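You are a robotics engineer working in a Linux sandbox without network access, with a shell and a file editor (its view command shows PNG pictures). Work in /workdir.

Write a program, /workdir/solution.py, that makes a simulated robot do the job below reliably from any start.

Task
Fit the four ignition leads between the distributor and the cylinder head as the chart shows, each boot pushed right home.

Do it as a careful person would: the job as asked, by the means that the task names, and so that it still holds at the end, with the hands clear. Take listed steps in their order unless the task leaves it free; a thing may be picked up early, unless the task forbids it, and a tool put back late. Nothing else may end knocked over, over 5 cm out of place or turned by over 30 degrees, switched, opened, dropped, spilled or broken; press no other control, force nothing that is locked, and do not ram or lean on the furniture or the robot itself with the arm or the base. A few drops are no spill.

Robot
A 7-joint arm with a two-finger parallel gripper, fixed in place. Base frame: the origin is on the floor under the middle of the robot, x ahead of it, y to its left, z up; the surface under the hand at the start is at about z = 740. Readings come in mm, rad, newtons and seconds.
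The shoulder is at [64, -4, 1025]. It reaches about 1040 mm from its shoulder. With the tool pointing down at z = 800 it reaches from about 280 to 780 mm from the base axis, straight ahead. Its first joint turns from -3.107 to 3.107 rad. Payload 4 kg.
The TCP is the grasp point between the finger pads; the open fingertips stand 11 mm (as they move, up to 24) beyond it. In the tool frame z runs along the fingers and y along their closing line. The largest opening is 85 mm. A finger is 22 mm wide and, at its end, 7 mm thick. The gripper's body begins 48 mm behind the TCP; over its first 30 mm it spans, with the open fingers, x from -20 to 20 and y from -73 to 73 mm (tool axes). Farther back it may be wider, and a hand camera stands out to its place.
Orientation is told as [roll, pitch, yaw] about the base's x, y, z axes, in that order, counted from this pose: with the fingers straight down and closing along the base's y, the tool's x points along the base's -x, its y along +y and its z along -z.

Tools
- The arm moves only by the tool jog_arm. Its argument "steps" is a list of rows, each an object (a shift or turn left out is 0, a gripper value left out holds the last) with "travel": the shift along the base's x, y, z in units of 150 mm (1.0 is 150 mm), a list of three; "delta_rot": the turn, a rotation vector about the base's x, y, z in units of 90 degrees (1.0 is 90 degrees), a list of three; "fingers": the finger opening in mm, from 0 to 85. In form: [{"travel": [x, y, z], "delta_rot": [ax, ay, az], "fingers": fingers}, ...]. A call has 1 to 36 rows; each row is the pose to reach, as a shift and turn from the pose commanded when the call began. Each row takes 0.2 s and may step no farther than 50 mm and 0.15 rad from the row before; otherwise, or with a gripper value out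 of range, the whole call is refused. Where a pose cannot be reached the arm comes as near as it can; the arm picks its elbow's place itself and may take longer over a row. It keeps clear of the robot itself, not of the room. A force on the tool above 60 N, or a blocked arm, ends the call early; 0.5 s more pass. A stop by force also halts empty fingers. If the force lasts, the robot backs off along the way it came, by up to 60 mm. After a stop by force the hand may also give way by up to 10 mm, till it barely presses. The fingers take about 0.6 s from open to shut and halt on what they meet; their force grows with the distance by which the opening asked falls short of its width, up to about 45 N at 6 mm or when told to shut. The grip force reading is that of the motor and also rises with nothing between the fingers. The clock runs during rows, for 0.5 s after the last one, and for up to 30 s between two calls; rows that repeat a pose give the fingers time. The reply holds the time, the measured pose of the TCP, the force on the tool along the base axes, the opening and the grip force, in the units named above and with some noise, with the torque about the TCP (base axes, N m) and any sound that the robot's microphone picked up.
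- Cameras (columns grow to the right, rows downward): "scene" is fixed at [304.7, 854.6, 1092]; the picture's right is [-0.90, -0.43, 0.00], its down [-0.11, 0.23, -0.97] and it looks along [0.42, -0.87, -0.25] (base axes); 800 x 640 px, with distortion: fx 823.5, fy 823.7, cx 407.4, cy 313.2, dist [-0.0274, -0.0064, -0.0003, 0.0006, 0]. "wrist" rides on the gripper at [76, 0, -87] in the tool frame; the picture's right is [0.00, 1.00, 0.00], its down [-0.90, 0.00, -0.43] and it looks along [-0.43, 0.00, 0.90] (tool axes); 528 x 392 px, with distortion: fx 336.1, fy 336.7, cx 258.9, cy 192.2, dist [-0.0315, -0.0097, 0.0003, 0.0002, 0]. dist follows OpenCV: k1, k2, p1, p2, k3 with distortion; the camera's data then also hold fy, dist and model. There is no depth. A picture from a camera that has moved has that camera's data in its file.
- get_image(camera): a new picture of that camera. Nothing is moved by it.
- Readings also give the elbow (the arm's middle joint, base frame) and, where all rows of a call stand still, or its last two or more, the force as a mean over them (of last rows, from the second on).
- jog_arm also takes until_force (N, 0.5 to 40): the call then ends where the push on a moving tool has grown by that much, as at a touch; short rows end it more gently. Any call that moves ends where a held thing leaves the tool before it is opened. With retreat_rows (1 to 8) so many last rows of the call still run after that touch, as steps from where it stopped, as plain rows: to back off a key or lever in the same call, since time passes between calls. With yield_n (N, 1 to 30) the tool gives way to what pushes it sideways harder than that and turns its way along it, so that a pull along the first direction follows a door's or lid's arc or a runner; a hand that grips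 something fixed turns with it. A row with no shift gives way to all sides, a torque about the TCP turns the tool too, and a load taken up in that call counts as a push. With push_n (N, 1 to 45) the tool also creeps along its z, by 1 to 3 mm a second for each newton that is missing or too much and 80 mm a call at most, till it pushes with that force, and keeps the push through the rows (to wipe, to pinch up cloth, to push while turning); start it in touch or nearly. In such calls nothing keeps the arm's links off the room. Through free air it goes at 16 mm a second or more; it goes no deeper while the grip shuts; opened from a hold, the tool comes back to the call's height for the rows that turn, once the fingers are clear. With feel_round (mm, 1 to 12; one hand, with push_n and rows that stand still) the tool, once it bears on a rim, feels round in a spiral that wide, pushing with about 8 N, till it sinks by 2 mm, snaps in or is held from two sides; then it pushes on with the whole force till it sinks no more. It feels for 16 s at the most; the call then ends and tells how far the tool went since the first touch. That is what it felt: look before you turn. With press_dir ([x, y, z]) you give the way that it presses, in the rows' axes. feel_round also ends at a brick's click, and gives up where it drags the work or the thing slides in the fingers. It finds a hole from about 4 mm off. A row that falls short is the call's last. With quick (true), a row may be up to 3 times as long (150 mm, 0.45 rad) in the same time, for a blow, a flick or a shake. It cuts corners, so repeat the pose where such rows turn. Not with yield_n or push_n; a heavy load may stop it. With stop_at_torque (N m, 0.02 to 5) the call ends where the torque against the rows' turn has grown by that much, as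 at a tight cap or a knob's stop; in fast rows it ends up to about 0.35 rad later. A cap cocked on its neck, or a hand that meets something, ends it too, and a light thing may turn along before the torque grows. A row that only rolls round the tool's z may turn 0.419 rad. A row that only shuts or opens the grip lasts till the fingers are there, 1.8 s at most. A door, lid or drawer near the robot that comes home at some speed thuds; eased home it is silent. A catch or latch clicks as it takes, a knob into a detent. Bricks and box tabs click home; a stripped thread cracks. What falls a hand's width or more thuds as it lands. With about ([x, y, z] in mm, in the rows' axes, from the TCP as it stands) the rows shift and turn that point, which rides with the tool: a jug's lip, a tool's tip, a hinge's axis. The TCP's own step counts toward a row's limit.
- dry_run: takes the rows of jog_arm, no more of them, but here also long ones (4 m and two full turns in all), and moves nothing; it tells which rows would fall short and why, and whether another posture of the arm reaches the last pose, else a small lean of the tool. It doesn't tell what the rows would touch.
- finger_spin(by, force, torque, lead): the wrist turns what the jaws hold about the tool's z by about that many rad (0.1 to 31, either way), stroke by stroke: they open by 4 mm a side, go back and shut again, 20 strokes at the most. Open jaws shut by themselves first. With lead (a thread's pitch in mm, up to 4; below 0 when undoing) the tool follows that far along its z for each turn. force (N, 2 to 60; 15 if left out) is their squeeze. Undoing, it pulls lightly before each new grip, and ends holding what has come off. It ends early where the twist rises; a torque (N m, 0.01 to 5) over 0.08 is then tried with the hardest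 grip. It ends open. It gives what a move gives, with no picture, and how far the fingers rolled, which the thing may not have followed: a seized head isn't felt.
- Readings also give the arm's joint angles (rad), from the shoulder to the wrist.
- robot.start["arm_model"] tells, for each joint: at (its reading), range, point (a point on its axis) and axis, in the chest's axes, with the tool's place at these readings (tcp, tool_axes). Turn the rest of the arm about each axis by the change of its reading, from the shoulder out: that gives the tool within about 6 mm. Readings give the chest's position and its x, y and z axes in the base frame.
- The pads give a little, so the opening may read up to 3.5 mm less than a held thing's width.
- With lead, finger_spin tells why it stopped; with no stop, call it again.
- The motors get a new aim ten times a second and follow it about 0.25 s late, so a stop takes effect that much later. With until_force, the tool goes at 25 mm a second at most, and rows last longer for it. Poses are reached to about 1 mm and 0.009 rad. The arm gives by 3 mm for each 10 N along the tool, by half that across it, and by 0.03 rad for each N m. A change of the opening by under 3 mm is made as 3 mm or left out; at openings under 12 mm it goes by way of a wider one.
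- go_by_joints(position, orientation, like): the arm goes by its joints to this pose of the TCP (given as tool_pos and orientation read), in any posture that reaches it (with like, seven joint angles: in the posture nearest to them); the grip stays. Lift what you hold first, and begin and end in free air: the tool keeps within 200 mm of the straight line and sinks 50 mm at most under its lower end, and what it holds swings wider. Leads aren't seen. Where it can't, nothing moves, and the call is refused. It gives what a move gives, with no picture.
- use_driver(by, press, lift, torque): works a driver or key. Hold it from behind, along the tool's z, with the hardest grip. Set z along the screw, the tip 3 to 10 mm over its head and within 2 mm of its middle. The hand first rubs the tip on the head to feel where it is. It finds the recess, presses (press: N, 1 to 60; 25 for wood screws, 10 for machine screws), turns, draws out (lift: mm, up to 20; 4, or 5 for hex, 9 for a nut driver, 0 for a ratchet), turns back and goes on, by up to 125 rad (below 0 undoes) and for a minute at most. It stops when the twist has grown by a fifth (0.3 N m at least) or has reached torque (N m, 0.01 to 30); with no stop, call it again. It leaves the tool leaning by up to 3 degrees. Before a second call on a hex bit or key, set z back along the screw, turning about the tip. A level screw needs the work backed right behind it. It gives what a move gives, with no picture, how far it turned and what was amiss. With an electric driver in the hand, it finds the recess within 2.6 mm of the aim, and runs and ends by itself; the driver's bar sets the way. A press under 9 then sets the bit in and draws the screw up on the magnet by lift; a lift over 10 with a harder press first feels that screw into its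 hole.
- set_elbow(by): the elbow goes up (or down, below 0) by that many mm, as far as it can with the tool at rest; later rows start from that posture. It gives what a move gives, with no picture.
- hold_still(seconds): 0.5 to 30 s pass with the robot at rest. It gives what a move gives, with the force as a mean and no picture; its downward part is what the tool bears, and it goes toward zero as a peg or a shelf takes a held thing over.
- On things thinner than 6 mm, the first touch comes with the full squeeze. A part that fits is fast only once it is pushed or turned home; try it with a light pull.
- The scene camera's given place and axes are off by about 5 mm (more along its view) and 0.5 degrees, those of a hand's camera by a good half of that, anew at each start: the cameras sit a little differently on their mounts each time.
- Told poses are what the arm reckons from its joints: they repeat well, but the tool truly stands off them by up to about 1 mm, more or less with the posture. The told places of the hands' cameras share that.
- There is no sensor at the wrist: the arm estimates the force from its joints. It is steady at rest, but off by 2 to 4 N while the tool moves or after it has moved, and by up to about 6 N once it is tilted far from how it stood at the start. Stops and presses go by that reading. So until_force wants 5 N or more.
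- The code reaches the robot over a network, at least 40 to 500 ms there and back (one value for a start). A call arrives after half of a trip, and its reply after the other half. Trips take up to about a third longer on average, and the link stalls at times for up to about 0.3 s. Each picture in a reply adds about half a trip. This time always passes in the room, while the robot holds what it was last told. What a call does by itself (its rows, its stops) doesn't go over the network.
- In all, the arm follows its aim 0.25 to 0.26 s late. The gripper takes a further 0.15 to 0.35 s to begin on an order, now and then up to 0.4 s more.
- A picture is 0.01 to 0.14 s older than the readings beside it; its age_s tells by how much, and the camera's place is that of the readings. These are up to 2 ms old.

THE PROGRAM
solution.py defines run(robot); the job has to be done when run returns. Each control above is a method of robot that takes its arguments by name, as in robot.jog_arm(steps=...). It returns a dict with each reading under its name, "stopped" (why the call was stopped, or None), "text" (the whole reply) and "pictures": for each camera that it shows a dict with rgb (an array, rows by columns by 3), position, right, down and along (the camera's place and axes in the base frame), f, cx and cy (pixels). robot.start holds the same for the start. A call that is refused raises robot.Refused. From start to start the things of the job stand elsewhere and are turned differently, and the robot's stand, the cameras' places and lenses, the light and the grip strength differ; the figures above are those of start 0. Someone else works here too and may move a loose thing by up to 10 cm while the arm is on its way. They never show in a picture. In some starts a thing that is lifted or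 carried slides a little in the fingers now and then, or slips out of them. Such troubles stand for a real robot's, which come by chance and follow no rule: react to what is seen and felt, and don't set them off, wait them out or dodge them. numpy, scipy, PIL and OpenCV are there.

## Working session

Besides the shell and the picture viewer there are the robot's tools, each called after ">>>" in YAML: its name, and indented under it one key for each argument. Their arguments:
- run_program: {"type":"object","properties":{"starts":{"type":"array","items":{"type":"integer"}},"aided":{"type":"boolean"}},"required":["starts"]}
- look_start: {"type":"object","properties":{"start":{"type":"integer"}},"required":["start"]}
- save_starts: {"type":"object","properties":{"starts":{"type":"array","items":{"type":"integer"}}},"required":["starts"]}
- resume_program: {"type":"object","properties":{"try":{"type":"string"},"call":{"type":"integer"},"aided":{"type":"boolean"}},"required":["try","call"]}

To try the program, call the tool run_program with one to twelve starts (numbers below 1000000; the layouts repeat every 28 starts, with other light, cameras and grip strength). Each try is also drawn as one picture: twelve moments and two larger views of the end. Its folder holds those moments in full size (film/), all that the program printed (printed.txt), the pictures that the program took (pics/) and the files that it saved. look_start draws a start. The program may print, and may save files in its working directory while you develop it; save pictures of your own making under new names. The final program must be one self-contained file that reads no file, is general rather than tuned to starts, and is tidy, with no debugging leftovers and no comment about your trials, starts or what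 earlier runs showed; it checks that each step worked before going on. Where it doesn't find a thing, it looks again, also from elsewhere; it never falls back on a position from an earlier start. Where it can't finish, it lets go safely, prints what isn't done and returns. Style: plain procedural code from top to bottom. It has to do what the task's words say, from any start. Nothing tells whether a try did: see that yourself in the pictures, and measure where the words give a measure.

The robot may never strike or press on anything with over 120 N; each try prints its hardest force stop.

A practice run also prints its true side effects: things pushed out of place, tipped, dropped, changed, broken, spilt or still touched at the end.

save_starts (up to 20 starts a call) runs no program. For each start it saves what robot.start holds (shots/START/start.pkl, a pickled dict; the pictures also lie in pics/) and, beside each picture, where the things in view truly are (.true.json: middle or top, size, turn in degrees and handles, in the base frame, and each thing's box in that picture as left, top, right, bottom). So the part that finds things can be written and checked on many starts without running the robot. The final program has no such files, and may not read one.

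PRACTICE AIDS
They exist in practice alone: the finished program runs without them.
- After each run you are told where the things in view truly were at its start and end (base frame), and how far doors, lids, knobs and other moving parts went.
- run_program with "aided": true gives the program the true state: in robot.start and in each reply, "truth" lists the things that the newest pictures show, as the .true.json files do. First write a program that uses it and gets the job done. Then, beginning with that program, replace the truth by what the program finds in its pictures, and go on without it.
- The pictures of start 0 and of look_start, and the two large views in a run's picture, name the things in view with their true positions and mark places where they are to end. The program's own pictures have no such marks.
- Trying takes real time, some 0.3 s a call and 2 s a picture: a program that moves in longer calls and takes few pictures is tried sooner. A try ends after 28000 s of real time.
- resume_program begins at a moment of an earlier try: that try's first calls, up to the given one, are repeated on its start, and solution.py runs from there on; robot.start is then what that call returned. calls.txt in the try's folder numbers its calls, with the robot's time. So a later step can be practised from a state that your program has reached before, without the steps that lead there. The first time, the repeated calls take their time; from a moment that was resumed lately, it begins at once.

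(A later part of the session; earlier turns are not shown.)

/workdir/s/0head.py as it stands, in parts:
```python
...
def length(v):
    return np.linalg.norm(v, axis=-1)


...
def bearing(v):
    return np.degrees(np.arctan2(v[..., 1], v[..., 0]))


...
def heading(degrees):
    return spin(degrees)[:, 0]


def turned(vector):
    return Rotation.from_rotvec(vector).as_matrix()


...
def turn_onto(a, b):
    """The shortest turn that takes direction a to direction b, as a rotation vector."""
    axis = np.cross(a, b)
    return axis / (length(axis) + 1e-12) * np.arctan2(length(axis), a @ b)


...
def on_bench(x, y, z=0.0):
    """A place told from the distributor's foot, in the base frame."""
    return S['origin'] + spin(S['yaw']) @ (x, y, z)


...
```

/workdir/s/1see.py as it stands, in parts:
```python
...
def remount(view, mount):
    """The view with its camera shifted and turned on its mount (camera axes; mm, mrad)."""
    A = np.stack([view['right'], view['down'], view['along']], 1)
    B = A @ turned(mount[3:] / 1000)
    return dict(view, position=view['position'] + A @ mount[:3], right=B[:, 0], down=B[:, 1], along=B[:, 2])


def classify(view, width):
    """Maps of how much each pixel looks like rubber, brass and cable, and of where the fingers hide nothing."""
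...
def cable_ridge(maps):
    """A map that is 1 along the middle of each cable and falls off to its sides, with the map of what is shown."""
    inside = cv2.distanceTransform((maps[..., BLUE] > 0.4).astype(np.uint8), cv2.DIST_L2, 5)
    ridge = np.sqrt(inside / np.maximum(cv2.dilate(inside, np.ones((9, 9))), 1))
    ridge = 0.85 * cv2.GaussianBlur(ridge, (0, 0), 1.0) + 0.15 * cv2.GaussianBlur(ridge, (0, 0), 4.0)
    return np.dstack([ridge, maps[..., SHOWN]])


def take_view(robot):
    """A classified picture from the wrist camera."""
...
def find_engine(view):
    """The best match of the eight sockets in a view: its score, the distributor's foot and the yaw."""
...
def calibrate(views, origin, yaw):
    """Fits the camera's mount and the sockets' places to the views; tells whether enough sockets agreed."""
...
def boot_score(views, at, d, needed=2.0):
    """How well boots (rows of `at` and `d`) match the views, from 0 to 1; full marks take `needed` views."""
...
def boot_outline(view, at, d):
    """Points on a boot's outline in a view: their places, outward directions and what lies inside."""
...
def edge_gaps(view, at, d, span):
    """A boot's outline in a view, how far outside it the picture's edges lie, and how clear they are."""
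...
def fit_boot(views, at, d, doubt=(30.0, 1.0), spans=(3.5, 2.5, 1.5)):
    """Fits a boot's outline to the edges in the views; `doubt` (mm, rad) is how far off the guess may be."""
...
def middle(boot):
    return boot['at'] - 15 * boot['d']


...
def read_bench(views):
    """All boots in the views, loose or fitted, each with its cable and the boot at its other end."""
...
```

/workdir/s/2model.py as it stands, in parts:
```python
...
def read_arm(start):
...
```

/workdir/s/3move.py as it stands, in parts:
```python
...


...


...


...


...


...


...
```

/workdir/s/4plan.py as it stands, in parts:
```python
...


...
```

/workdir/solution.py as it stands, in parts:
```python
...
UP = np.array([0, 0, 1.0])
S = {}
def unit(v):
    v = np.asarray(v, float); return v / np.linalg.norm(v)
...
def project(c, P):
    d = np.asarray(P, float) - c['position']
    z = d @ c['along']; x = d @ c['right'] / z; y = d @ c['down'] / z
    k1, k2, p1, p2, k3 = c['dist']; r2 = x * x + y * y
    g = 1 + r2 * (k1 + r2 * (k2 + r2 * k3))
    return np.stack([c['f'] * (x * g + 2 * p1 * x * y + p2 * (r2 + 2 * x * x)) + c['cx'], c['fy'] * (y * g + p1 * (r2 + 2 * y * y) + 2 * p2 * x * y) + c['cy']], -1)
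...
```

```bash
def solid_gap(P):
    """The distance of points from the bench, the chart, the distributor and the head."""
    x, y, z = np.moveaxis(((P - S['origin']) @ spin(S['yaw'])).astype(np.float32), -1, 0).copy()
    gap = np.inf
    for lo, hi in BLOCKS:
        flat = np.maximum(np.maximum(lo[0] - x, x - hi[0]), np.maximum(lo[1] - y, y - hi[1]))
        gap = np.minimum(gap, np.maximum(flat, np.maximum(lo[2] - z, z - hi[2])))
    for px, py, radius, height in POSTS:
        gap = np.minimum(gap, np.maximum(np.sqrt((x - px) ** 2 + (y - py) ** 2) - radius, np.maximum(-9 - z, z - height)))
    return gap


def in_sight(view, point):
    """Whether no engine part stands between the camera and the point."""
    return solid_gap(point + np.arange(12, 150, 8.0)[:, None] * unit(view['position'] - point)).min() > -3


def hand_room(p, R, width):
    """For each pose, the room that the hand has to spare from solid things."""
    points, margin, _ = hand_model(width)
    return (solid_gap(p[:, None] + points @ R.transpose(0, 2, 1)) - margin).min(1)


def clutter(boots, without=()):
    """Balls (x, y, z, radius, cost of touching) that cover the boots and their cables, but for some boots' own."""
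    balls = [np.zeros((0, 5))]
    for boot in boots:
        if any(boot is b for b in without):
            continue
        cost = 6.0 if boot['socket'] else 1.5
        balls.append([(*(boot['at'] + s * boot['d']), radius, cost)
                      for s, radius in ((9, 4), (-4, 8), (-11, 8), (-18, 8), (-25, 8), (-34, 6))])
        if not any(boot['mate'] is b for b in without):
            cable = boot['cable']
            cost = np.where(solid_gap(cable) < 12, 1.0, 0.25) * (1 if boot['mate'] is None else 0.5)
            balls.append(np.column_stack([cable, np.full(len(cable), 3.0), cost]))
    return np.concatenate(balls)


def touch_cost(p, R, width, balls, jaws=True):
    """For each pose, the cost of the balls that the hand touches, or has between its jaws."""
    local = (balls[:, :3] - p[:, None]) @ R
    near = (np.abs(local[..., 0] - 20) < 100) & (np.abs(local[..., 1]) < width / 2 + 60) & (local[..., 2] < 45)
    points = local[near]
    planes = hand_model(width)[2]
    gap = np.full(near.shape, 99.0)
    gap[near] = np.min([(part[:, :3] @ points.T + part[:, 3:]).max(0) for part in planes[:None if jaws else -1]], 0)
    return ramp(gap - balls[:, 3], 4, -2) ** 2 @ balls[:, 4]


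# ---------------------------------------------------------------- the arm's model

def read_arm(start):
    arm = {key: np.array(value, float) for key, value in start['arm_model'].items()}
    arm['axis'] = unit(arm['axis'])
    arm['tool_axes'] = Rotation.from_matrix(arm['tool_axes'].T).as_matrix()
    arm['chest'] = np.array(start['chest position'], float)
    arm['cross'] = np.cross(np.eye(3), arm['axis'][:, None])
    return arm


def arm_poses(Q):
    """For rows of joint angles: the TCP, the tool's axes, the Jacobian (m, rad) and the joints' places."""
    arm = S['arm']
    R, shift = np.tile(np.eye(3), (len(Q), 1, 1)), arm['chest']
    axes, joints = np.empty((2, len(Q), 7, 3))
    for j, (axis, point, K) in enumerate(zip(arm['axis'], arm['point'], arm['cross'])):
        axes[:, j], joints[:, j] = R @ axis, R @ point + shift
        angle = (Q[:, j] - arm['at'][j])[:, None, None]
        R = R @ (np.eye(3) + np.sin(angle) * K + (1 - np.cos(angle)) * (K @ K))
        shift = joints[:, j] - R @ point
    p = R @ arm['tcp'] + shift
    J = np.concatenate([np.cross(axes, p[:, None] - joints) / 1000, axes], 2).transpose(0, 2, 1)
    return p, R @ arm['tool_axes'], J, joints


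def solve_arm(Q, p, R, rounds):
    """Moves postures toward poses by the least joint motion; gives them and whether each arrived."""
    for _ in range(rounds):
        now, axes, J, _ = arm_poses(Q)
        error = np.concatenate([(p - now) / 1000, turn_of(R @ axes.transpose(0, 2, 1))], 1)
        Jt = J.transpose(0, 2, 1)
        change = (Jt @ np.linalg.solve(J @ Jt + 1e-4 * np.eye(6), error[..., None]))[..., 0]
        change /= np.maximum(1, np.abs(change).max(1, keepdims=True) / 0.5)
        Q = np.clip(Q + change, *S['arm']['range'].T)
    return Q, length(error) < 0.005


def seed_postures(p):
    """Postures to start from for a TCP at p: the elbow up or to a side, the wrist either way round."""
    return np.array([(np.radians(bearing(p)) + 0.5 * elbow, 0.4, elbow, 1.5, roll, bend, twist)
                     for elbow in (-1.2, -0.5, 0.0, 0.5, 1.2)
                     for roll, bend in ((0, 1), (0, -0.8), (1.5, 0.8), (-1.5, 0.8))
                     for twist in (-1.8, 0.0, 1.8)])


def posture_cost(Q):
    """The cost of postures that near a joint's end, hang the elbow low or bring the forearm near something."""
    lo, hi = S['arm']['range'].T
    joints = arm_poses(Q)[3]
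    forearm = joints[:, 3:4] + np.linspace(0, 1, 6)[:, None] * (joints[:, 5:6] - joints[:, 3:4])
    return (8 * (ramp(np.minimum(Q - lo, hi - Q), 0.3, 0) ** 3).sum(1) + 3 * ramp(Q[:, 3], 0.7, 0.2) ** 2
            + 3 * ramp(joints[:, 3, 2], BENCH_Z + 380, BENCH_Z + 200) + 20 * ramp(solid_gap(forearm).min(1), 95, 70))


def way_cost(poses):
    """The best posture to start a way through the poses from, and its cost."""
    Q, arrived = solve_arm(seed_postures(poses[0][0]), *poses[0], 20)
    starts = Q = Q[arrived]
    cost = np.zeros(len(Q))
    for p, R in between(poses, 45, 0.25):
        if not len(Q):
            break
        before = Q
        Q, arrived = solve_arm(Q, p, R, 3)
        strain = 3 * ramp(np.abs(Q - before).max(1), 0.35, 0.8) + 0.7 * ramp(np.abs(Q[:, 5]), 0.4, 0.1)
        cost = np.maximum(cost, posture_cost(Q) + strain)
        keep = arrived & (cost < 6)
        starts, Q, cost = starts[keep], Q[keep], cost[keep]
    if not len(Q):
        return None, np.inf
    cost = cost + 0.03 * length(starts - REST_POSTURE)
    return starts[np.argmin(cost)], cost.min()


def within_reach(p, R):
    """For each pose, whether the wrist is neither too near the shoulder nor too far from it."""
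    arm = S['arm']
    wrist = p - R[:, :, 2] * length(arm['tcp'] - arm['point'][5])
    span = length(wrist - arm['chest'] - arm['point'][1])
    return (span > 280) & (span < 722)


E
cat > 3move.py <<'E'
# ---------------------------------------------------------------- moving

def pose_now():
    reply = S['reply']
    return np.array(reply['tool_pos'], float), Rotation.from_euler('xyz', reply['orientation']).as_matrix() @ FINGERS_DOWN


def posture_now():
    return np.array(S['reply']['joint angles'], float)


def force_now():
    return np.array(S['reply']['ft_force'], float)


def jog(robot, steps, **options):
    S['reply'] = robot.jog_arm(steps=steps, **options)
    S['calls'] = S.get('calls', 0) + 1  #D
    if S['reply']['stopped'] or S['reply'].get('heard'): log('   jog:', S['reply']['stopped'], S['reply'].get('heard'), force_now())  #D
    return S['reply']


def set_fingers(robot, width):
    if abs(S['reply']['grip_width'] - width) > 3:
        jog(robot, [{'fingers': float(width)}])


def move(robot, poses, step=30.0, turn=0.13, **options):
    """Takes the tool through the poses; tells whether it arrived."""
    p0, R0 = pose_now()
    rows = between([(p0, R0)] + list(poses), step, turn)
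    for first in range(0, len(rows), 36):
        part = rows[first:first + 36]
        steps = [{'travel': ((p - p0) / 150).tolist(), 'delta_rot': (turn_of(R @ R0.T) / (np.pi / 2)).tolist()}
                 for p, R in part]
        if jog(robot, steps, **options)['stopped']:
            return False
        p0, R0 = part[-1]
    p, R = pose_now()
    if length(p - p0) > 2 or length(turn_of(R @ R0.T)) > 0.03: log('   short', p - p0, turn_of(R @ R0.T), posture_now())  #D
    return length(p - p0) < 4 and length(turn_of(R @ R0.T)) < 0.05


def nudge(robot, shift):
    """Shifts the pose that the arm aims at, wherever the tool is held back; gives the reply."""
    rows = int(np.ceil(length(shift) / 8 + 0.01))
    return jog(robot, [{'travel': (shift * min(k / rows, 1) / 150).tolist()} for k in range(1, rows + 2)])


def raised(q, height):
    """The posture with the hand lifted by `height` and drawn in a little."""
    p, R, _, _ = arm_poses(q[None])
    return solve_arm(q[None], p + height * (UP - 0.4 * heading(bearing(p[0]))), R, 6)[0][0]


def route_cost(route, width, balls):
    """The cost of what the hand would meet, going by the joints through the postures."""
    Q = np.concatenate([np.linspace(a, b, int(np.abs(b - a).max() / 0.06) + 2) for a, b in zip(route, route[1:])])
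    p, R, _, _ = arm_poses(Q)
    room, touch = hand_room(p, R, width), touch_cost(p, R, width, balls + (0, 0, 0, 10, 0))
    return max(0, min(25, room[0] - 1, room[-1] - 1) - room.min()) + max(0, touch.max() - max(touch[0], touch[-1]))


def travel(robot, goal):
    """Takes the empty hand to a posture by the joints, clear of everything; tells whether it arrived."""
    q = posture_now()
    width = WIDE if S['reply']['grip_width'] > AJAR + 5 else AJAR
    routes = [[q, goal]] + [[q, raised(q, h), raised(goal, h), goal] for h in (60, 140)]
    routes += [[q, REST_POSTURE, goal], [q, raised(q, 140), REST_POSTURE, raised(goal, 140), goal]]
    balls = np.concatenate([clutter(S['boots']), S['unseen']])
    costs = []
    for route in routes:
        costs.append(route_cost(route, width, balls))
        if costs[-1] == 0:
            break
    if len(costs) > 1: log('   routes', np.array(costs))  #D
    route = routes[np.argmin(costs)]
    for a, b in zip(route, route[1:]):
        for q in leg_stops(a, b):
            p, R, _, _ = arm_poses(q[None])
            angles = Rotation.from_matrix(R[0] @ FINGERS_DOWN).as_euler('xyz')
            try:
                S['reply'] = robot.go_by_joints(position=p[0].tolist(), orientation=angles.tolist(), like=q.tolist())
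                S['calls'] = S.get('calls', 0) + 1  #D
            except robot.Refused:
                import traceback; log('   refused', traceback.format_exc()[-300:], posture_now(), q)  #D
                return False
            if np.abs(posture_now() - q).max() > 0.1 or S['reply']['stopped']: log('   gbj off', posture_now(), q, S['reply']['stopped'])  #D
            if S['reply']['stopped']:
                return False
    return True


def leg_stops(a, b):
    """Postures from a to b, so close together that the tool goes nearly straight between them."""
    p = arm_poses(np.linspace(a, b, 9))[0]
    if length(p - np.linspace(p[0], p[-1], 9)).max() < 120 and p[:, 2].min() > min(p[0, 2], p[-1, 2]) - 35:
        return [b]
    return leg_stops(a, (a + b) / 2) + leg_stops((a + b) / 2, b)


def eye_postures(eye, target, near, rolls):
    """Postures that look from `eye` at `target`, the camera rolled by some of `rolls`, and their costs."""
    along = unit(target - eye)
    right = unit(np.cross(along, heading(S['yaw']) + 0.5 * UP))
    camera = np.stack([right, np.cross(along, right), along], 1)
    R = Rotation.from_matrix([camera @ spin(roll) @ LENS_AXES.T for roll in rolls]).as_matrix()
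    p = eye - R @ LENS_AT
    balls = np.concatenate([clutter(S['boots']), S['unseen']]) + (0, 0, 0, 12, 0)
    free = within_reach(p, R) & (hand_room(p, R, WIDE) > 15) & (touch_cost(p, R, WIDE, balls) == 0)
    if not free.any():
        return np.zeros((0, 7)), np.zeros(0)
    seeds = np.repeat([near, REST_POSTURE], free.sum(), 0)
    Q, arrived = solve_arm(seeds, np.tile(p[free], (2, 1)), np.tile(R[free], (2, 1, 1)), 20)
    cost = posture_cost(Q) + 0.4 * length(Q - near) + 0.2 * length(Q - REST_POSTURE)
    return Q[arrived], cost[arrived]


def look(robot, eye, target, rolls=(-30, -15, 0, 15, 30)):
    """A view of `target` from `eye`, or from as near there as the arm gets; None if it can't."""
    for share in (0, 0.1, 0.2, 0.3, 0.45):
        Q, cost = eye_postures(eye + share * (np.array([430, 0, BENCH_Z + 400]) - eye), target, posture_now(), rolls)
        if len(Q) and travel(robot, Q[np.argmin(cost)]):
            if share: log('   eye drawn in', share)  #D
            return take_view(robot)
    log('   no view', eye, target)  #D
    return None


E
cat > 4plan.py <<'E'
# ---------------------------------------------------------------- planning a grip and its way to a socket

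def make_hold(slant, flipped, bite):
    """A boot in the tool frame, `slant` degrees off the fingers, whose corners reach `bite` past its axis.

    The hand leans off the boot toward `out`. The camera is on the pin's side, or on the cable's if `flipped`.
    """
    s, c = np.sin(np.radians(slant)), np.cos(np.radians(slant))
    mirror = np.array([-1 if flipped else 1, 1, 1])
    d, out = np.array([s, 0, c]) * mirror, np.array([c, 0, -s]) * mirror
    return {'at': (11 * s + 24 * c + 3.5) * d + (bite - 11 * c - 24 * s) * out, 'd': d, 'out': out,
            'back': unit(out - UP), 'kind': (slant, flipped, bite)}


def hold_pose(hold, at, d, out):
    """The tool's pose that puts the held boot at `at`, pointing along `d`, with the hand leaning toward `out`."""
    def axes(d, out):
        side = unit(np.cross(d, out))
        return np.stack([d, side, np.cross(d, side)], 1)
    R = axes(d, out) @ axes(hold['d'], hold['out']).T
    return at - R @ hold['at'], R


def backed(pose, hold, distance, lift=0.0):
    """The pose with the fingers drawn off the boot."""
    return pose[0] + distance * pose[1] @ hold['back'] + lift * UP, pose[1]


def stance_costs(poses, hold, width, balls):
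    """For poses at a boot: the cost of what the open hand meets there and on its way off; infinite if barred."""
    p, R = stacked(poses)
    cost = np.where(within_reach(p, R), 0.0, np.inf)
    for distance, lift, weight in ((0, 0, 1.0), (15, 0, 0.4), (30, 0, 0.3), (45, 0, 0.3), (45, 35, 0.3), (45, 70, 0.3)):
        ok = np.isfinite(cost)
        if ok.any():
            there = backed((p[ok], R[ok]), hold, distance, lift)
            cost[ok] += np.where(hand_room(*there, width) > 0, weight * touch_cost(*there, width, balls), np.inf)
    return cost


def grips_on(boot, kinds):
    """The ways to grip a boot, each with its cost; `kinds` lists (slant, flipped, cost)."""
    at, d = boot['at'], boot['d']
    top = unit(UP - d[2] * d + 1e-6 * across(d)[0])
    balls = clutter(S['boots'], [boot])
    own = np.column_stack([boot['cable'], np.tile((2.0, 0.3), (len(boot['cable']), 1))])
    grips = []
    for slant, flipped, dislike in kinds:
        for bite, shallow in ((11.0, 0.0), (6.3, 0.4), (4.5, 1.5)):
            hold = make_hold(slant, flipped, bite)
            poses = [hold_pose(hold, at, d, turned(d * np.radians(roll)) @ top) for roll in range(-180, 180, 20)]
            for width, narrow in ((AJAR, 0.0), (AJAR - 7, 0.8)):
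                costs = stance_costs(poses, hold, width, balls) + touch_cost(*stacked(poses), width, own, jaws=False)
                grips += [{'boot': boot, 'hold': hold, 'pose': pose, 'width': width, 'cost': cost + dislike + shallow + narrow}
                          for pose, cost in zip(poses, costs) if np.isfinite(cost)]
                poses = [pose for pose, cost in zip(poses, costs) if cost > 0.8]
                if not poses:
                    break
    return grips


def righting(grip):
    """The turn that points the gripped boot down, and the bearing toward which the hand then leans."""
    swing = turn_onto(grip['boot']['d'], -UP)
    return swing, bearing(turned(swing) @ grip['pose'][1] @ grip['hold']['out'])


def droop_bearing(grip):
    """The bearing toward which the cable will droop, by its own curl, once the boot is righted."""
    boot = grip['boot']
    curl = (boot['cable'][:20] - boot['at']).mean(0)
    side = across(boot['d'])[0]
    return bearing(turned(righting(grip)[0]) @ (side if curl @ side > 0 else -side))


def first_end_options(grip, name, lean):
    """For a lead that is loose at both ends: (cost, turn about the vertical, bearing to lay the free end toward)."""
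    about = wrap(lean - righting(grip)[1])
    droop = wrap(droop_bearing(grip) + about - S['yaw'])
    side = np.sign(SOCKETS[name][1])
    lay = side * (80 + np.clip(wrap(side * droop - 80), -15, 15))
    cost = (wrap(droop - lay) / 35) ** 2
    return [(cost + abs(turn) / 600, turn, lay + S['yaw']) for turn in (about, about - 360 * np.sign(about))
            if abs(turn) < 290]


def first_end_way(grip, name, about, lay):
    """Lifts the lead clear, turns it, and comes down so that its free end trails away from the socket."""
    boot, hold, (p, R) = grip['boot'], grip['hold'], grip['pose']
    swing = righting(grip)[0]
    steep = min(np.linspace(0, 1, 11), key=lambda share: (turned(share * swing) @ R)[2, 2])
    socket = S['sockets'][name]
    out = socket + 75 * heading(lay)
    over = (boot['at'] + boot['cable'].mean(0)) / 2
    stops = [(boot['at'] + 30 * UP, 0, 0), (boot['at'] + 90 * UP + 0.3 * (over - boot['at']), 0, 0),
             ((*over[:2], BENCH_Z + 300), steep, 0), ((*out[:2], BENCH_Z + 300), steep, about),
             ((*out[:2], BENCH_Z + 240), 1, about), ((*out[:2], BENCH_Z + 150), 1, about),
             (socket + 45 * UP, 1, about), (socket + HOVER * UP, 1, about)]
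    axes = [spin(turn) @ turned(share * swing) @ R for _, share, turn in stops]
    return [(np.array(at) - A @ hold['at'], A) for (at, _, _), A in zip(stops, axes)]


def second_end_options(grip, name, lean):
    """For a lead that is fitted at one end: (cost, turn about the vertical, swing about the fitted end)."""
    root = grip['boot']['mate']['at']
    sweep = wrap(bearing(S['sockets'][name] - root) - bearing(grip['boot']['at'] - root))
    twist = wrap(lean - righting(grip)[1] - 2 * sweep)
    return [((t / 130) ** 2, 2 * sweep + t, sweep) for t in (twist, twist - 360 * np.sign(twist)) if abs(t) < 240]


def second_end_way(grip, name, about, sweep, height, radius, beyond):
    """Swings the boot round the lead's fitted end, at a height and radius, to above its socket."""
    boot, hold, (p, R) = grip['boot'], grip['hold'], grip['pose']
    root, socket, swing = boot['mate']['at'], S['sockets'][name], righting(grip)[0]
    marks = (0, 0.3, 0.75, 1)
    radii = (length((boot['at'] - root)[:2]), radius, radius, length((socket - root)[:2]))
    heights = (boot['at'][2] + 20, socket[2] + height, socket[2] + height, socket[2] + 35)
    bearings = bearing(boot['at'] - root) + np.array([0, 0.1 * sweep, sweep + np.sign(sweep) * beyond, sweep])
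    way = []
    for s in (0, 0.15, 0.3, 0.41, 0.52, 0.64, 0.75, 0.88, 1):
        at = root + np.interp(s, marks, radii) * heading(np.interp(s, marks, bearings))
        at[2] = np.interp(s, marks, heights)
        A = spin(about * ramp(s, 0.1, 0.8)) @ turned(swing * ramp(s, 0, 0.9)) @ R
        way.append((at - A @ hold['at'], A))
    return way + [(socket + HOVER * UP - A @ hold['at'], A)]


def carry_cost(grip, way, balls):
    """The cost of what the hand and the held boot meet along a way; infinite if it is solid or the cable is too short."""
    hold, mate = grip['hold'], grip['boot']['mate']
    p, R = stacked(between(way, 12, 0.15))
    boot = p[:, None] + (hold['at'] + np.arange(10, -41, -10)[:, None] * hold['d']) @ R.transpose(0, 2, 1)
    taut = 0
    if mate is not None and mate['socket']:
        chord = boot[:, -1] - tail(mate)
        bends = np.arccos(np.clip([unit(chord) @ UP, (unit(chord) * (R @ hold['d'])).sum(1)], -1, 1))
        needed = length(chord) + 20 * (bends - np.sin(bends)).sum(0)
        if needed.max() > max(CABLE - 15, needed[0] + 3):
            return np.inf
        taut = ramp(needed[len(needed) // 4:].max(), CABLE - 50, CABLE - 15)
    if solid_gap(boot[:-3]).min() < 10 or hand_room(p[::2], R[::2], SHUT).min() < 3:
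        return np.inf
    gap = length(boot[:, :, None] - balls[:, :3]).min(1) - balls[:, 3]
    return taut + 0.3 * (touch_cost(p, R, SHUT, balls).sum() + (ramp(gap, 18, 6) @ balls[:, 4]).sum())


def best_way(grip, name, about, swing, balls):
    """The cheapest way for a gripped boot to above a socket, and its cost."""
    mate = grip['boot']['mate']
    if mate is None or not mate['socket']:
        way = first_end_way(grip, name, about, swing)
        return way, carry_cost(grip, way, balls)
    best = (None, np.inf)
    for extra, shape in enumerate(((45, 150, 0), (70, 130, 0), (100, 130, 0), (125, 130, 0), (125, 100, 15), (150, 100, 15), (170, 75, 25))):
        if best[1] > 0.1 * extra + 0.1:
            way = second_end_way(grip, name, about, swing, *shape)
            cost = carry_cost(grip, way, balls) + 0.1 * extra
            if cost < best[1]:
                best = (way, cost)
    return best


def pinned_cost(boot):
    """The cost of lifting a lead that has another lying over it."""
    above = clutter(S['boots'], [boot, boot['mate']] if boot['mate'] is not None else [boot])[:, None, :3] - boot['cable']
    return 2.0 * ((length(above[..., :2]) < 5) & (above[..., 2] > 1)).any()


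def plan_fit(boots, name, limit):
    """The cheapest plan to take one of the boots to a socket: its grip, way and starting posture; None if over `limit`."""
    kinds = [(25, False, 0.1), (35, False, 0.0), (45, False, 0.0), (55, False, 0.3), (65, False, 0.6),
             (75, True, 0.5), (90, True, 1.0)]
    leans = np.arange(0, 360, 15) + S['yaw']
    options = []
    for boot in boots:
        second = boot['mate'] is not None and boot['mate']['socket']
        balls = clutter(S['boots'], [boot] if second or boot['mate'] is None else [boot, boot['mate']])
        pinned = 0 if second else pinned_cost(boot)
        at_socket = {}
        for grip in grips_on(boot, kinds):
            hold = grip['hold']
            if hold['kind'] not in at_socket:
                poses = [hold_pose(hold, S['sockets'][name], -UP, heading(lean)) for lean in leans]
                at_socket[hold['kind']] = stance_costs(poses, hold, AJAR, balls)
            for lean, cost in zip(leans, at_socket[hold['kind']] + grip['cost'] + pinned):
                if cost < limit:
                    options += [(cost + more, about, swing, grip, balls) for more, about, swing
                                in (second_end_options if second else first_end_options)(grip, name, lean)]
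    options.sort(key=lambda option: option[0])
    plan, tried = None, {}
    for cost, about, swing, grip, balls in options:
        if cost > limit or sum(tried.values()) > (40 if plan else 250):
            break
        if tried.get(id(grip), 0) >= 8:
            continue
        tried[id(grip)] = tried.get(id(grip), 0) + 1
        way, carrying = best_way(grip, name, about, swing, balls)
        if cost + carrying > limit:
            continue
        hold, home = grip['hold'], (way[-1][0] - HOVER * UP, way[-1][1])
        posture, strain = way_cost([backed(grip['pose'], hold, 45, 35), grip['pose']] + way + [home, backed(home, hold, 45, 35)])
        if cost + carrying + strain < limit:
            plan = dict(grip, way=way, posture=posture, cost=cost + carrying + strain)
            plan['info'] = 'kind %s w %d grip %.2f static %.2f carry %.2f strain %.2f about %.0f swing %.0f lean %.0f' % (hold['kind'], grip['width'], grip['cost'], cost, carrying, strain, about, swing, (righting(grip)[1] + about) % 360)  #D
            limit = plan['cost'] - 0.15
    log('plan', name, len(options), sum(tried.values()), plan and (plan['info'], plan['boot']['at'], plan['posture']))  #D
    return plan


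E
sed -i 's/^WIDE, AJAR, SHUT = .*/&\nHOVER = 21.0/' 0head.py
```

```text
(no output)
```

```bash
cd /workdir/s && sed -i "s/np.concatenate(\[clutter(S\['boots'\]), S\['unseen'\]\])/clutter(S['boots'])/" 3move.py && cat > 5job.py <<'E'
# ---------------------------------------------------------------- looking round

def true_err(at, d):  #D
    T = [t for t in S.get('truth') or [] if 'boot' in t['name']]  #D
    if not T: return ''  #D
    c = at - 13 * d; t = min(T, key=lambda t: length(np.array(t['centre']) - c))  #D
    tilt = np.degrees(np.arccos(-d[2]))  #D
    return 'ERR %s tilt %.0f/%s yaw %.0f/%s' % (c - t['centre'], tilt, t.get('tilt'), (bearing(d) + 90) % 180, t.get('yaw'))  #D
#D
#D
def locate_engine(robot):
    """Finds the distributor and the head, then measures their sockets and the camera's mount from close by."""
    p, R, _, _ = arm_poses(np.array([[0.0, 0.0, 0.0, 1.35, 0.0, 0.9, 0.0]]))
    down = turned(turn_onto(R[0] @ LENS_AXES[:, 2], -UP)) @ R[0]
    for x, y in ((540, 0), (540, 150), (540, -150), (430, 0), (620, 0)):
        angles = Rotation.from_matrix(down @ FINGERS_DOWN).as_euler('xyz')
        S['reply'] = robot.go_by_joints(position=[x, y, BENCH_Z + 320], orientation=angles.tolist(), like=REST_POSTURE.tolist())
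        S['calls'] = S.get('calls', 0) + 1  #D
        views = [take_view(robot)]
        score, S['origin'], S['yaw'] = find_engine(views[0])
        log('engine', score, S['origin'], S['yaw'], posture_now())  #D
        if score > 0.55:
            for eye, rolls in (((-30, 0, 260), (0,)), ((20, -100, 240), (-80,)), ((50, 0, 280), (0,)), ((20, 100, 240), (80,))):
                views.append(look(robot, on_bench(*eye), on_bench(60, 0, 60), rolls))
            if calibrate([v for v in views if v], S['origin'], S['yaw']):
                return True
    return False


def survey(robot, side=0):
    """Looks over the whole bench, or over the engine and one side of it, and notes the boots and cables."""
    stations = [(x, y) for x, y in zip((-60, 100, -70, 110, -70, 100, -60), np.linspace(-310, 310, 7)) if y * side > -150]
    if (pose_now()[0] - S['origin']) @ heading(S['yaw'] + 90) > 0 if side == 0 else side < 0:
        stations.reverse()
    set_fingers(robot, WIDE)
    views = [look(robot, on_bench(x, y, 410), on_bench(45 + 0.2 * x, 0.9 * y)) for x, y in stations]
    t0 = time.process_time()  #D
    S['boots'] = read_bench([v for v in views if v])
    log('survey', [v['n'] for v in views if v], '%.1fs' % (time.process_time() - t0))  #D
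    for i, b in enumerate(S['boots']): log('  ', i, b['socket'], b['at'] - S['origin'], b['d'], '%.2f' % b.get('score', 1), len(b['cable']), [j for j, o in enumerate(S['boots']) if o is b['mate']], true_err(b['at'], b['d']))  #D


def measure_boot(robot, boot, near):
    """Looks at a boot closely from two sides and corrects its pose; gives the views, or None if it isn't there."""
    target = middle(boot)
    choices = []
    for rise in np.radians((35, 50, 65)):
        for about in range(0, 360, 30):
            back = np.cos(rise) * heading(about) + np.sin(rise) * UP
            if solid_gap(target + np.arange(25, 200, 8.0)[:, None] * back).min() > 12:
                Q, cost = eye_postures(target + 215 * back, target, near, range(0, 360, 30))
                if len(Q):
                    choices.append((Q[np.argmin(cost)], cost.min(), np.cross(back, boot['d'])))
    pairs = [(a, b) for a in choices for b in choices if a is not b]
    if not pairs:
        return None
    pair = min(pairs, key=lambda c: c[0][1] + 1.05 * c[1][1] - 8 * min(length(np.cross(c[0][2], c[1][2])), 0.8))
    views = [take_view(robot) for q, _, _ in pair if travel(robot, q)]
    at, d = fit_boot(views, boot['at'], boot['d'], (6.0, 0.3))
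    score = boot_score(views, at[None], d[None])[0]
    log('measure', [v['n'] for v in views], 'q %.2f' % length(np.cross(pair[0][2], pair[1][2])), at - boot['at'], d - boot['d'], '%.2f' % score, at, d, true_err(at, d))  #D
    if score < 0.45:
        return None
    boot['at'], boot['d'] = at, d
    return views


# ---------------------------------------------------------------- fitting one boot

def pick(robot, plan, views):
    """Grips the planned boot; gives its place in the hand, or None with the hand open and drawn back."""
    boot, hold, pose = plan['boot'], plan['hold'], plan['pose']
    stage = backed(pose, hold, 45, 35)
    set_fingers(robot, plan['width'])
    if not travel(robot, plan['posture']):
        return None
    if move(robot, [backed(pose, hold, 45), backed(pose, hold, 22)], step=15):
        view = take_view(robot)
        at, d = fit_boot(views + [view], boot['at'], boot['d'], (3.0, 0.1), (2.5, 1.5))
        log('pre', view['n'], at - boot['at'], d - boot['d'], boot_score([view], at[None], d[None], 0.01), true_err(at, d))  #D
        if outline_match(view, at, d) > 0.35:
            arrived = move(robot, [backed(pose, hold, 3)], step=5, until_force=8) and move(robot, [pose] * 2)
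            log('at', arrived, pose_now()[0] - pose[0], force_now())  #D
            if arrived:
                set_fingers(robot, 0)
                log('shut', S['reply']['grip_width'], S['reply']['gripper_force'], pose_now()[0] - pose[0], force_now())  #D
                if holding():
                    p, R = pose_now()
                    return dict(hold, at=(at - p) @ R * (1, 0, 1), d=unit(d @ R * (1, 0, 1)))
    set_fingers(robot, plan['width'])
    move(robot, [backed(pose, hold, 45), stage], step=15)
    return None


def outline_match(view, at, d):
    """The share of a boot's outline that lies on clear edges in a view."""
    _, _, _, gap, clear = edge_gaps(view, at, d, 2.5)
    log('   match %.2f' % (clear * (np.abs(gap) < 2)).mean())  #D
    return (clear * (np.abs(gap) < 2)).mean()


def holding():
    return SHUT - 3 < S['reply']['grip_width'] < SHUT + 2.5


def seen_in_hand(robot, hold):
    """The held boot's shoulder and direction in the tool frame, as a fresh view shows them."""
    view = take_view(robot)
    p, R = pose_now()
    at, d = fit_boot([view], p + R @ hold['at'], R @ hold['d'], (3.0, 0.03), (5.0, 3.0, 1.5))
    log('hand', view['n'], (at - p) @ R - hold['at'], d @ R - hold['d'], S['reply']['grip_width'], true_err(p + R @ hold['at'], R @ hold['d']))  #D
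    return (at - p) @ R, d @ R


def shoulder_height(hold, name):
    p, R = pose_now()
    return (p + R @ hold['at'] - S['sockets'][name])[2]


def ease_off(robot, rest):
    """Takes the load off the held boot."""
    for _ in range(6):
        push = force_now() - rest
        if length(push) < 4:
            break
        nudge(robot, np.clip(push * (0.2, 0.2, 0.35), -8, 8))


def press(robot, hold, name):
    """Pushes the boot straight down, giving way sideways; tells whether it went 'home', met the 'rim' or 'stuck'."""
    nudge(robot, -3 * UP)
    rest, shift, outcome = force_now(), np.zeros(3), 'stuck'
    for _ in range(30):
        push = force_now() - rest
        shift = np.r_[0.2 * push[:2] + 0.5 * shift[:2], -3.0] if push[2] > 2 else -3.0 * UP
        reply = nudge(robot, shift)
        push, height = force_now() - rest, shoulder_height(hold, name)
        log('   push', shift, push, 'sh', pose_now()[0] + pose_now()[1] @ hold['at'] - S['sockets'][name])  #D
        if 'snap' in (reply.get('heard') or ''):
            outcome = 'home'
        elif push[2] > 20 and height > 9.5:
            outcome = 'rim'
        if outcome != 'stuck' or push[2] > 49 or height < -6 or reply['stopped']:
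            break
    if outcome == 'home':
        nudge(robot, shift)
    ease_off(robot, rest)
    log('press', name, outcome, force_now() - rest)  #D
    return outcome


def plug_in(robot, hold, name):
    """Sets the held boot over its socket and presses it home, trying round the spot if it meets the rim."""
    lean = unit(pose_now()[1] @ hold['out'] * (1, 1, 0))
    for along, aside in ((0, 0), (2.5, 0), (-2.5, 0), (5, 0), (-5, 0), (0, 2.5), (0, -2.5)):
        hover = hold_pose(hold, S['sockets'][name] + along * lean + aside * np.cross(UP, lean) + HOVER * UP, -UP, lean)
        move(robot, [hover] * 2, step=6)
        outcome = press(robot, hold, name)
        if outcome == 'home':
            return True
        move(robot, [hover] * 2, step=6)
    return False


def let_go(robot, hold):
    """Opens the fingers, draws them off the boot and lifts the hand clear."""
    pose = pose_now()
    set_fingers(robot, AJAR)
    move(robot, [backed(pose, hold, 25)], step=8)
    view = take_view(robot)
    move(robot, [backed(pose, hold, 45), backed(pose, hold, 45, 70)], step=15)
    travel(robot, raised(posture_now(), max(BENCH_Z + 270 - pose_now()[0][2], 10)))
    return view


def free_end(root):
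    """The loose boot at the other end of the lead that is fitted in socket `root`."""
    fitted = next(b for b in S['boots'] if b['socket'] == root)
    return [b for b in S['boots'] if b['mate'] is fitted and not b['socket']]


def fit_boot_in(robot, name, root):
    """One try to fit socket `name`, with the lead that is in socket `root` or else with a loose one."""
    survey(robot, np.sign(SOCKETS[root][1]) if root else 0)
    boots = free_end(root) if root else [b for b in S['boots'] if not b['socket'] and not (b['mate'] and b['mate']['socket'])]
    t0 = time.process_time()  #D
    plan = plan_fit(boots, name, 12)
    log('planned in %.1f' % (time.process_time() - t0))  #D
    views = plan and measure_boot(robot, plan['boot'], plan['posture'])
    plan = views and plan_fit([plan['boot']], name, 14)
    hold = plan and pick(robot, plan, views)
    if not hold:
        return False
    before = seen_in_hand(robot, hold)
    move(robot, plan['way'], step=16, turn=0.1)
    if not holding():
        let_go(robot, hold)
        return False
    after = seen_in_hand(robot, hold)
    robot.get_image(camera='scene'); S['calls'] += 1  #D
    if length(after[0] - before[0]) > 1:
        hold = dict(hold, at=hold['at'] + after[0] - before[0], d=unit(hold['d'] + after[1] - before[1]))
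    done = plug_in(robot, hold, name)
    if not done:
        move(robot, plan['way'][::-1] + [backed(plan['pose'], hold, 0, 4)], step=16, turn=0.1)
    view = let_go(robot, hold)
    if done:
        at, d = fit_boot([view], S['sockets'][name], -UP, (2.0, 0.02))  #D
        log('seated', view['n'], at - S['sockets'][name], true_err(S['sockets'][name], -UP))  #D
        S['fitted'].append(name)
    robot.get_image(camera='scene'); S['calls'] += 1  #D
    return done


def run(robot):
    S.update(reply=robot.start, arm=read_arm(robot.start), mount=np.zeros(6), hands={}, boots=[], fitted=[])
    if not locate_engine(robot):
        print('Not done: the distributor and the head were not found.')
        return
    chart = {'A': '1', 'B': '3', 'C': '4', 'D': '2'}
    for letter in 'ADBC':
        for name, root in ((letter, None), (chart[letter], letter)):
            log('=====', name)  #D
            if not any(fit_boot_in(robot, name, root) for _ in range(2)):
                print(f'Not done: socket {name} has no lead.')
                return
    print('fitted', S['fitted'])
E
cat > /workdir/build.py <<'E'
import glob,sys,re
src=''.join(open(f).read() for f in sorted(glob.glob('/workdir/s/[0-9]*.py')))
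if 'final' in sys.argv:
    src=''.join(l for l in src.splitlines(True) if not l.rstrip().endswith('#D'))
compile(src,'solution.py','exec')
open('/workdir/solution.py','w').write(src)
print(len(src.splitlines()),'lines')
E
cat > /workdir/w/o.py <<'E'
import json,sys,glob,os
exec(compile(''.join(open(f).read() for f in sorted(glob.glob('/workdir/s/[0-9]*.py'))),'/workdir/solution.py','exec'))
def log(*a): print(*a)
def load(f):
    f=f[:-4] if f.endswith('.png') else f
    c=json.load(open(f+'.json'))
    for k in ('position','right','down','along','dist'): c[k]=np.array(c[k],float)
    c['rgb']=cv2.imread(f+'.png')[:,:,::-1].copy()
    return c
def prep(v,width):
    v=remount(v,S['mount']); v['maps']=classify(v,width); v['ridge']=cable_ridge(v['maps']); return v
class Run:
    def __init__(s,name):
        s.dir=glob.glob('/workdir/runs/'+name)[0]; s.meta=[None]
        with open(s.dir+'/meta.pkl','rb') as f:
            while 1:
                try: s.meta.append(pickle.load(f))
                except EOFError: break
        s.files=sorted(glob.glob(s.dir+'/pics/*_wrist.png'),key=lambda f:int(os.path.basename(f).split('_')[0]))
    def state(s,n):
        S.update(s.meta[n]); S.setdefault('hands',{})
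    def view(s,n):
        s.state(n); v=prep(load(s.files[n]),S['reply']['grip_width']); v['n']=n; return v
def draw(v,boots=(),k=1.2,maps=False):
    im=(v['maps'][...,:3]*255).astype(np.uint8) if maps else v['rgb']
    im=cv2.resize(im,None,fx=k,fy=k,interpolation=cv2.INTER_CUBIC)
    for i,b in enumerate(boots):
        for u in (project(v,boot_outline(v,b['at'],b['d'])[0])+.5)*k:
            if np.abs(u).max()<5000: cv2.circle(im,tuple(int(a) for a in u),0 if k<2 else 1,(0,255,0),-1)
        if 'cable' in b:
            cv2.polylines(im,[((project(v,b['cable'])+.5)*k).astype(np.int32)],False,[(255,255,0),(255,0,255),(255,255,255),(255,128,0)][i%4],1)
            u=(project(v,b['at'])+.5)*k
            if np.abs(u).max()<5000: cv2.putText(im,str(i),(int(u[0])+8,int(u[1])),0,.5,(0,255,0),1)
    cv2.putText(im,str(v.get('n','')),(4,16),0,.6,(255,255,0),2)
    return im[:,:,::-1]
def grid(ims,cols,out='/workdir/w/a.png'):
    ims=list(ims)
    while len(ims)%cols: ims.append(np.zeros_like(ims[0]))
    cv2.imwrite(out,np.vstack([np.hstack(ims[k:k+cols]) for k in range(0,len(ims),cols)]))
E
cd /workdir && python3 build.py && cat > w/t.py <<'E'
exec(open('/workdir/w/o.py').read())
for s,M,O in ((2,[-0.34,1.42,3.46,-2.63,7.21,-2.37],(545,-40.6)),(15,[0.78,-2.69,0.05,-3.18,6.77,-0.64],(595,110.2)),(18,[-1.28,2.04,-2.66,0.89,2.63,-1.32],(494.4,-90.5))):
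    st=pickle.load(open(f'shots/{s}/start.pkl','rb'))
    S.update(reply=st,arm=read_arm(st),mount=np.array(M),hands={},boots=[],fitted=[],origin=np.array([*O,740.]),yaw=0.)
    S['sockets']={k:on_bench(*v) for k,v in SOCKETS.items()}
    print(arm_poses(np.array([REST_POSTURE,st['joint angles']]))[0], arm_poses(REST_POSTURE[None])[1][0][:,2])
    fs=sorted(glob.glob(f'runs/006_start{s}/pics/*wrist.png'))
    views=[prep(load(fs[i]),85) for i in (1,7,8,9,11,12,13)]
    t=time.time(); S['boots']=read_bench(views); print('read',time.time()-t)
    for i, b in enumerate(S['boots']): log('  ', i, b['socket'], b['at'] - S['origin'], b['d'], '%.2f' % b.get('score', 1), len(b['cable']), [j for j, o in enumerate(S['boots']) if o is b['mate']])
    for name in 'AC':
        t=time.time(); plan_fit(S['boots'],name,12); print('t',time.time()-t)
    for b in S['boots']: plan_fit([b],'A',12)
E
python3 w/t.py
```

```text
1191 lines
[[ 475.35    1.18 1306.92]
 [ 440.75  131.55 1095.49]] [ 0.6  0.  -0.8]
read 2.1698639392852783
   0 None [ -43.58 -320.54    8.76] [-0.94 -0.33 -0.04] 0.97 51 [1]
   1 None [ 230.08 -228.09    8.17] [ 0.95  0.32 -0.05] 0.94 51 [0]
   2 None [-33.37 150.94   7.76] [-0.93 -0.36 -0.05] 0.93 50 [4]
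   3 None [ 234.25 -116.92    8.04] [ 0.97  0.22 -0.03] 0.93 51 [6]
   4 None [236.14 254.47   6.9 ] [ 0.93  0.36 -0.08] 0.92 50 [2]
   5 None [242.88 165.76   5.89] [ 0.98 -0.16 -0.08] 0.92 53 [2]
   6 None [ -46.66 -179.71    7.89] [-0.97 -0.22 -0.08] 0.90 51 [3]
plan A 1086 41 ('kind (55, False, 6.3) w 28 grip 0.70 static 1.14 carry 0.00 strain 1.30 about -66 swing 65 lean 135', array([511.63, 110.34, 747.76]), array([ 0.07,  1.17, -0.66,  0.83, -2.61, -1.85, -0.19]))
t 2.5334246158599854
plan C 1226 41 ('kind (55, False, 6.3) w 28 grip 0.70 static 1.08 carry 0.00 strain 0.08 about 32 swing -65 lean 225', array([ 498.34, -220.31,  747.89]), array([-0.03,  1.09,  0.67,  0.97, -0.24,  1.63, -2.37]))
t 2.732724189758301
plan A 96 11 ('kind (55, False, 6.3) w 28 grip 0.70 static 4.27 carry 0.00 strain 0.82 about 71 swing 65 lean 270', array([ 501.42, -361.14,  748.76]), array([-0.31,  1.22,  0.5 ,  0.6 , -0.02,  1.74, -2.22]))
plan A 324 96 None
plan A 90 8 ('kind (65, False, 6.3) w 28 grip 1.00 static 1.44 carry 0.00 strain 0.10 about -66 swing 65 lean 135', array([511.63, 110.34, 747.76]), array([-0.12,  1.14, -1.02,  1.11,  0.77,  1.69,  2.74]))
plan A 82 32 None
plan A 312 96 None
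plan A 86 32 None
plan A 96 3 ('kind (55, False, 6.3) w 28 grip 0.70 static 4.28 carry 0.00 strain 0.08 about 77 swing 65 lean 270', array([ 498.34, -220.31,  747.89]), array([-0.03,  1.09,  0.67,  0.97, -0.24,  1.63, -2.37]))
[[ 475.23    1.21 1306.77]
 [ 450.65   88.25 1049.2 ]] [ 0.6 -0.  -0.8]
read 1.70564603805542
   0 None [-27.76 168.95   7.47] [-0.91  0.41 -0.03] 0.94 50 []
   1 None [235.06 198.16  14.93] [0.76 0.37 0.54] 0.89 1 []
   2 None [233.44 -96.76   6.42] [ 0.97  0.2  -0.1 ] 0.85 51 [3]
   3 None [ -49.58 -151.55    6.14] [-0.98 -0.17 -0.1 ] 0.84 51 [2]
   4 None [ 195.   -340.87    4.82] [ 0.94 -0.31 -0.14] 0.71 51 [5]
   5 None [ -81.72 -264.5     5.95] [-0.96  0.22 -0.15] 0.67 51 [4]
plan A 731 41 ('kind (75, True, 6.3) w 28 grip 0.90 static 0.92 carry 0.00 strain 1.11 about 9 swing 75 lean 165', array([567.24, 279.15, 747.47]), array([ 0.67,  1.05,  0.76,  0.98, -0.77,  1.53, -0.44]))
t 2.115445613861084
plan C 876 30 ('kind (55, False, 6.3) w 28 grip 0.70 static 1.09 carry 0.00 strain 0.39 about 35 swing -65 lean 225', array([545.42, -41.35, 746.14]), array([ 0.21,  1.13,  0.67,  0.86, -0.39,  1.77, -2.68]))
t 1.7775192260742188
plan A 76 15 ('kind (75, True, 6.3) w 28 grip 0.90 static 0.92 carry 0.00 strain 1.11 about 9 swing 75 lean 165', array([567.24, 279.15, 747.47]), array([ 0.67,  1.05,  0.76,  0.98, -0.77,  1.53, -0.44]))
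plan A 0 0 None
plan A 96 32 None
plan A 88 16 ('kind (75, True, 6.3) w 28 grip 0.90 static 4.48 carry 0.00 strain 2.52 about 80 swing 65 lean 270', array([545.42, -41.35, 746.14]), array([ 0.13,  0.78,  0.34,  1.4 , -0.21,  1.15,  0.4 ]))
plan A 335 96 None
plan A 136 23 ('kind (75, True, 6.3) w 28 grip 0.90 static 4.52 carry 0.00 strain 1.50 about 103 swing 65 lean 270', array([ 513.28, -154.3 ,  745.95]), array([-0.06,  0.74,  0.44,  1.5 , -0.31,  1.09,  0.35]))
[[ 475.19    1.36 1306.7 ]
 [ 454.43   73.15 1069.26]] [ 0.6 -0.  -0.8]
read 4.000557899475098
   0 None [185.75 320.     9.31] [0.96 0.19 0.19] 0.99 49 [7]
   1 None [-36.54 168.04   6.76] [-0.95  0.29 -0.1 ] 0.98 49 [2]
   2 None [228.99  61.94   7.44] [ 0.88 -0.47 -0.05] 0.95 50 [1]
   3 None [ 207.88 -234.3     6.94] [ 0.94  0.34 -0.07] 0.88 51 [4]
   4 None [ -62.58 -336.11    7.42] [-0.93 -0.36 -0.05] 0.87 51 [3]
   5 None [ 230.22 -188.96    5.67] [ 0.99  0.12 -0.09] 0.80 52 [8]
   6 None [-99.11 254.53   2.46] [-0.97 -0.21 -0.09] 0.70 50 [0]
   7 None [-90.82 254.95  15.89] [-0.97 -0.2  -0.16] 0.69 50 [0]
   8 None [ -58.07 -223.06   13.23] [-0.96 -0.14  0.22] 0.65 52 [5]
   9 None [ 189.65 -182.66   73.17] [ 0.94  0.04 -0.33] 0.48 1 []
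plan A 6614 41 ('kind (45, False, 11.0) w 28 grip 0.00 static 0.28 carry 0.00 strain 0.49 about 167 swing 80 lean 210', array([ 684.05, -273.16,  813.17]), array([-0.79,  0.82, -0.9 ,  1.79,  1.74,  0.85, -0.64]))
t 3.540968179702759
plan C 7456 41 ('kind (35, False, 11.0) w 28 grip 0.00 static 0.00 carry 0.00 strain 0.65 about 2 swing -85 lean 45', array([ 684.05, -273.16,  813.17]), array([ 0.48,  1.21,  1.56,  1.98,  1.11, -1.05, -0.89]))
t 3.822789430618286
plan A 81 13 ('kind (75, True, 4.5) w 28 grip 2.00 static 5.62 carry 0.00 strain 0.39 about -101 swing 65 lean 270', array([680.15, 229.5 , 749.31]), array([ 0.21,  0.73, -0.31,  1.66,  0.77,  0.43,  2.28]))
plan A 90 6 ('kind (55, False, 6.3) w 28 grip 0.70 static 1.07 carry 0.00 strain 0.75 about -28 swing 65 lean 135', array([457.86,  77.54, 746.76]), array([-0.49,  1.31, -1.41,  1.3 ,  0.83,  1.73,  2.05]))
plan A 34 1 ('kind (75, True, 6.3) w 28 grip 0.90 static 4.45 carry 0.00 strain 0.08 about -62 swing 65 lean 270', array([723.39, -28.56, 747.44]), array([-0.15,  0.87, -0.35,  1.25,  0.48,  0.92,  2.34]))
plan A 374 128 None
plan A 176 8 ('kind (45, False, 6.3) w 28 grip 0.40 static 1.56 carry 0.00 strain 1.10 about 99 swing 65 lean 300', array([ 431.82, -426.61,  747.42]), array([-0.53,  1.21, -0.06,  0.68,  0.6 ,  1.75, -2.32]))
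plan A 36 2 None
plan A 0 0 None
plan A 2547 5 ('kind (45, False, 6.3) w 28 grip 1.00 static 1.42 carry 0.00 strain 0.25 about -57 swing 65 lean 135', array([403.58, 164.45, 755.89]), array([-0.1 ,  1.2 , -1.14,  1.23,  0.63,  1.77,  2.38]))
plan A 52 1 ('kind (75, True, 6.3) w 28 grip 0.90 static 4.48 carry 0.00 strain 0.04 about 82 swing 65 lean 270', array([ 436.33, -313.56,  753.23]), array([-0.38,  0.98,  0.21,  1.07,  0.13,  1.49,  0.65]))
plan A 3224 41 ('kind (45, False, 11.0) w 28 grip 0.00 static 0.28 carry 0.00 strain 0.49 about 167 swing 80 lean 210', array([ 684.05, -273.16,  813.17]), array([-0.79,  0.82, -0.9 ,  1.79,  1.74,  0.85, -0.64]))
```

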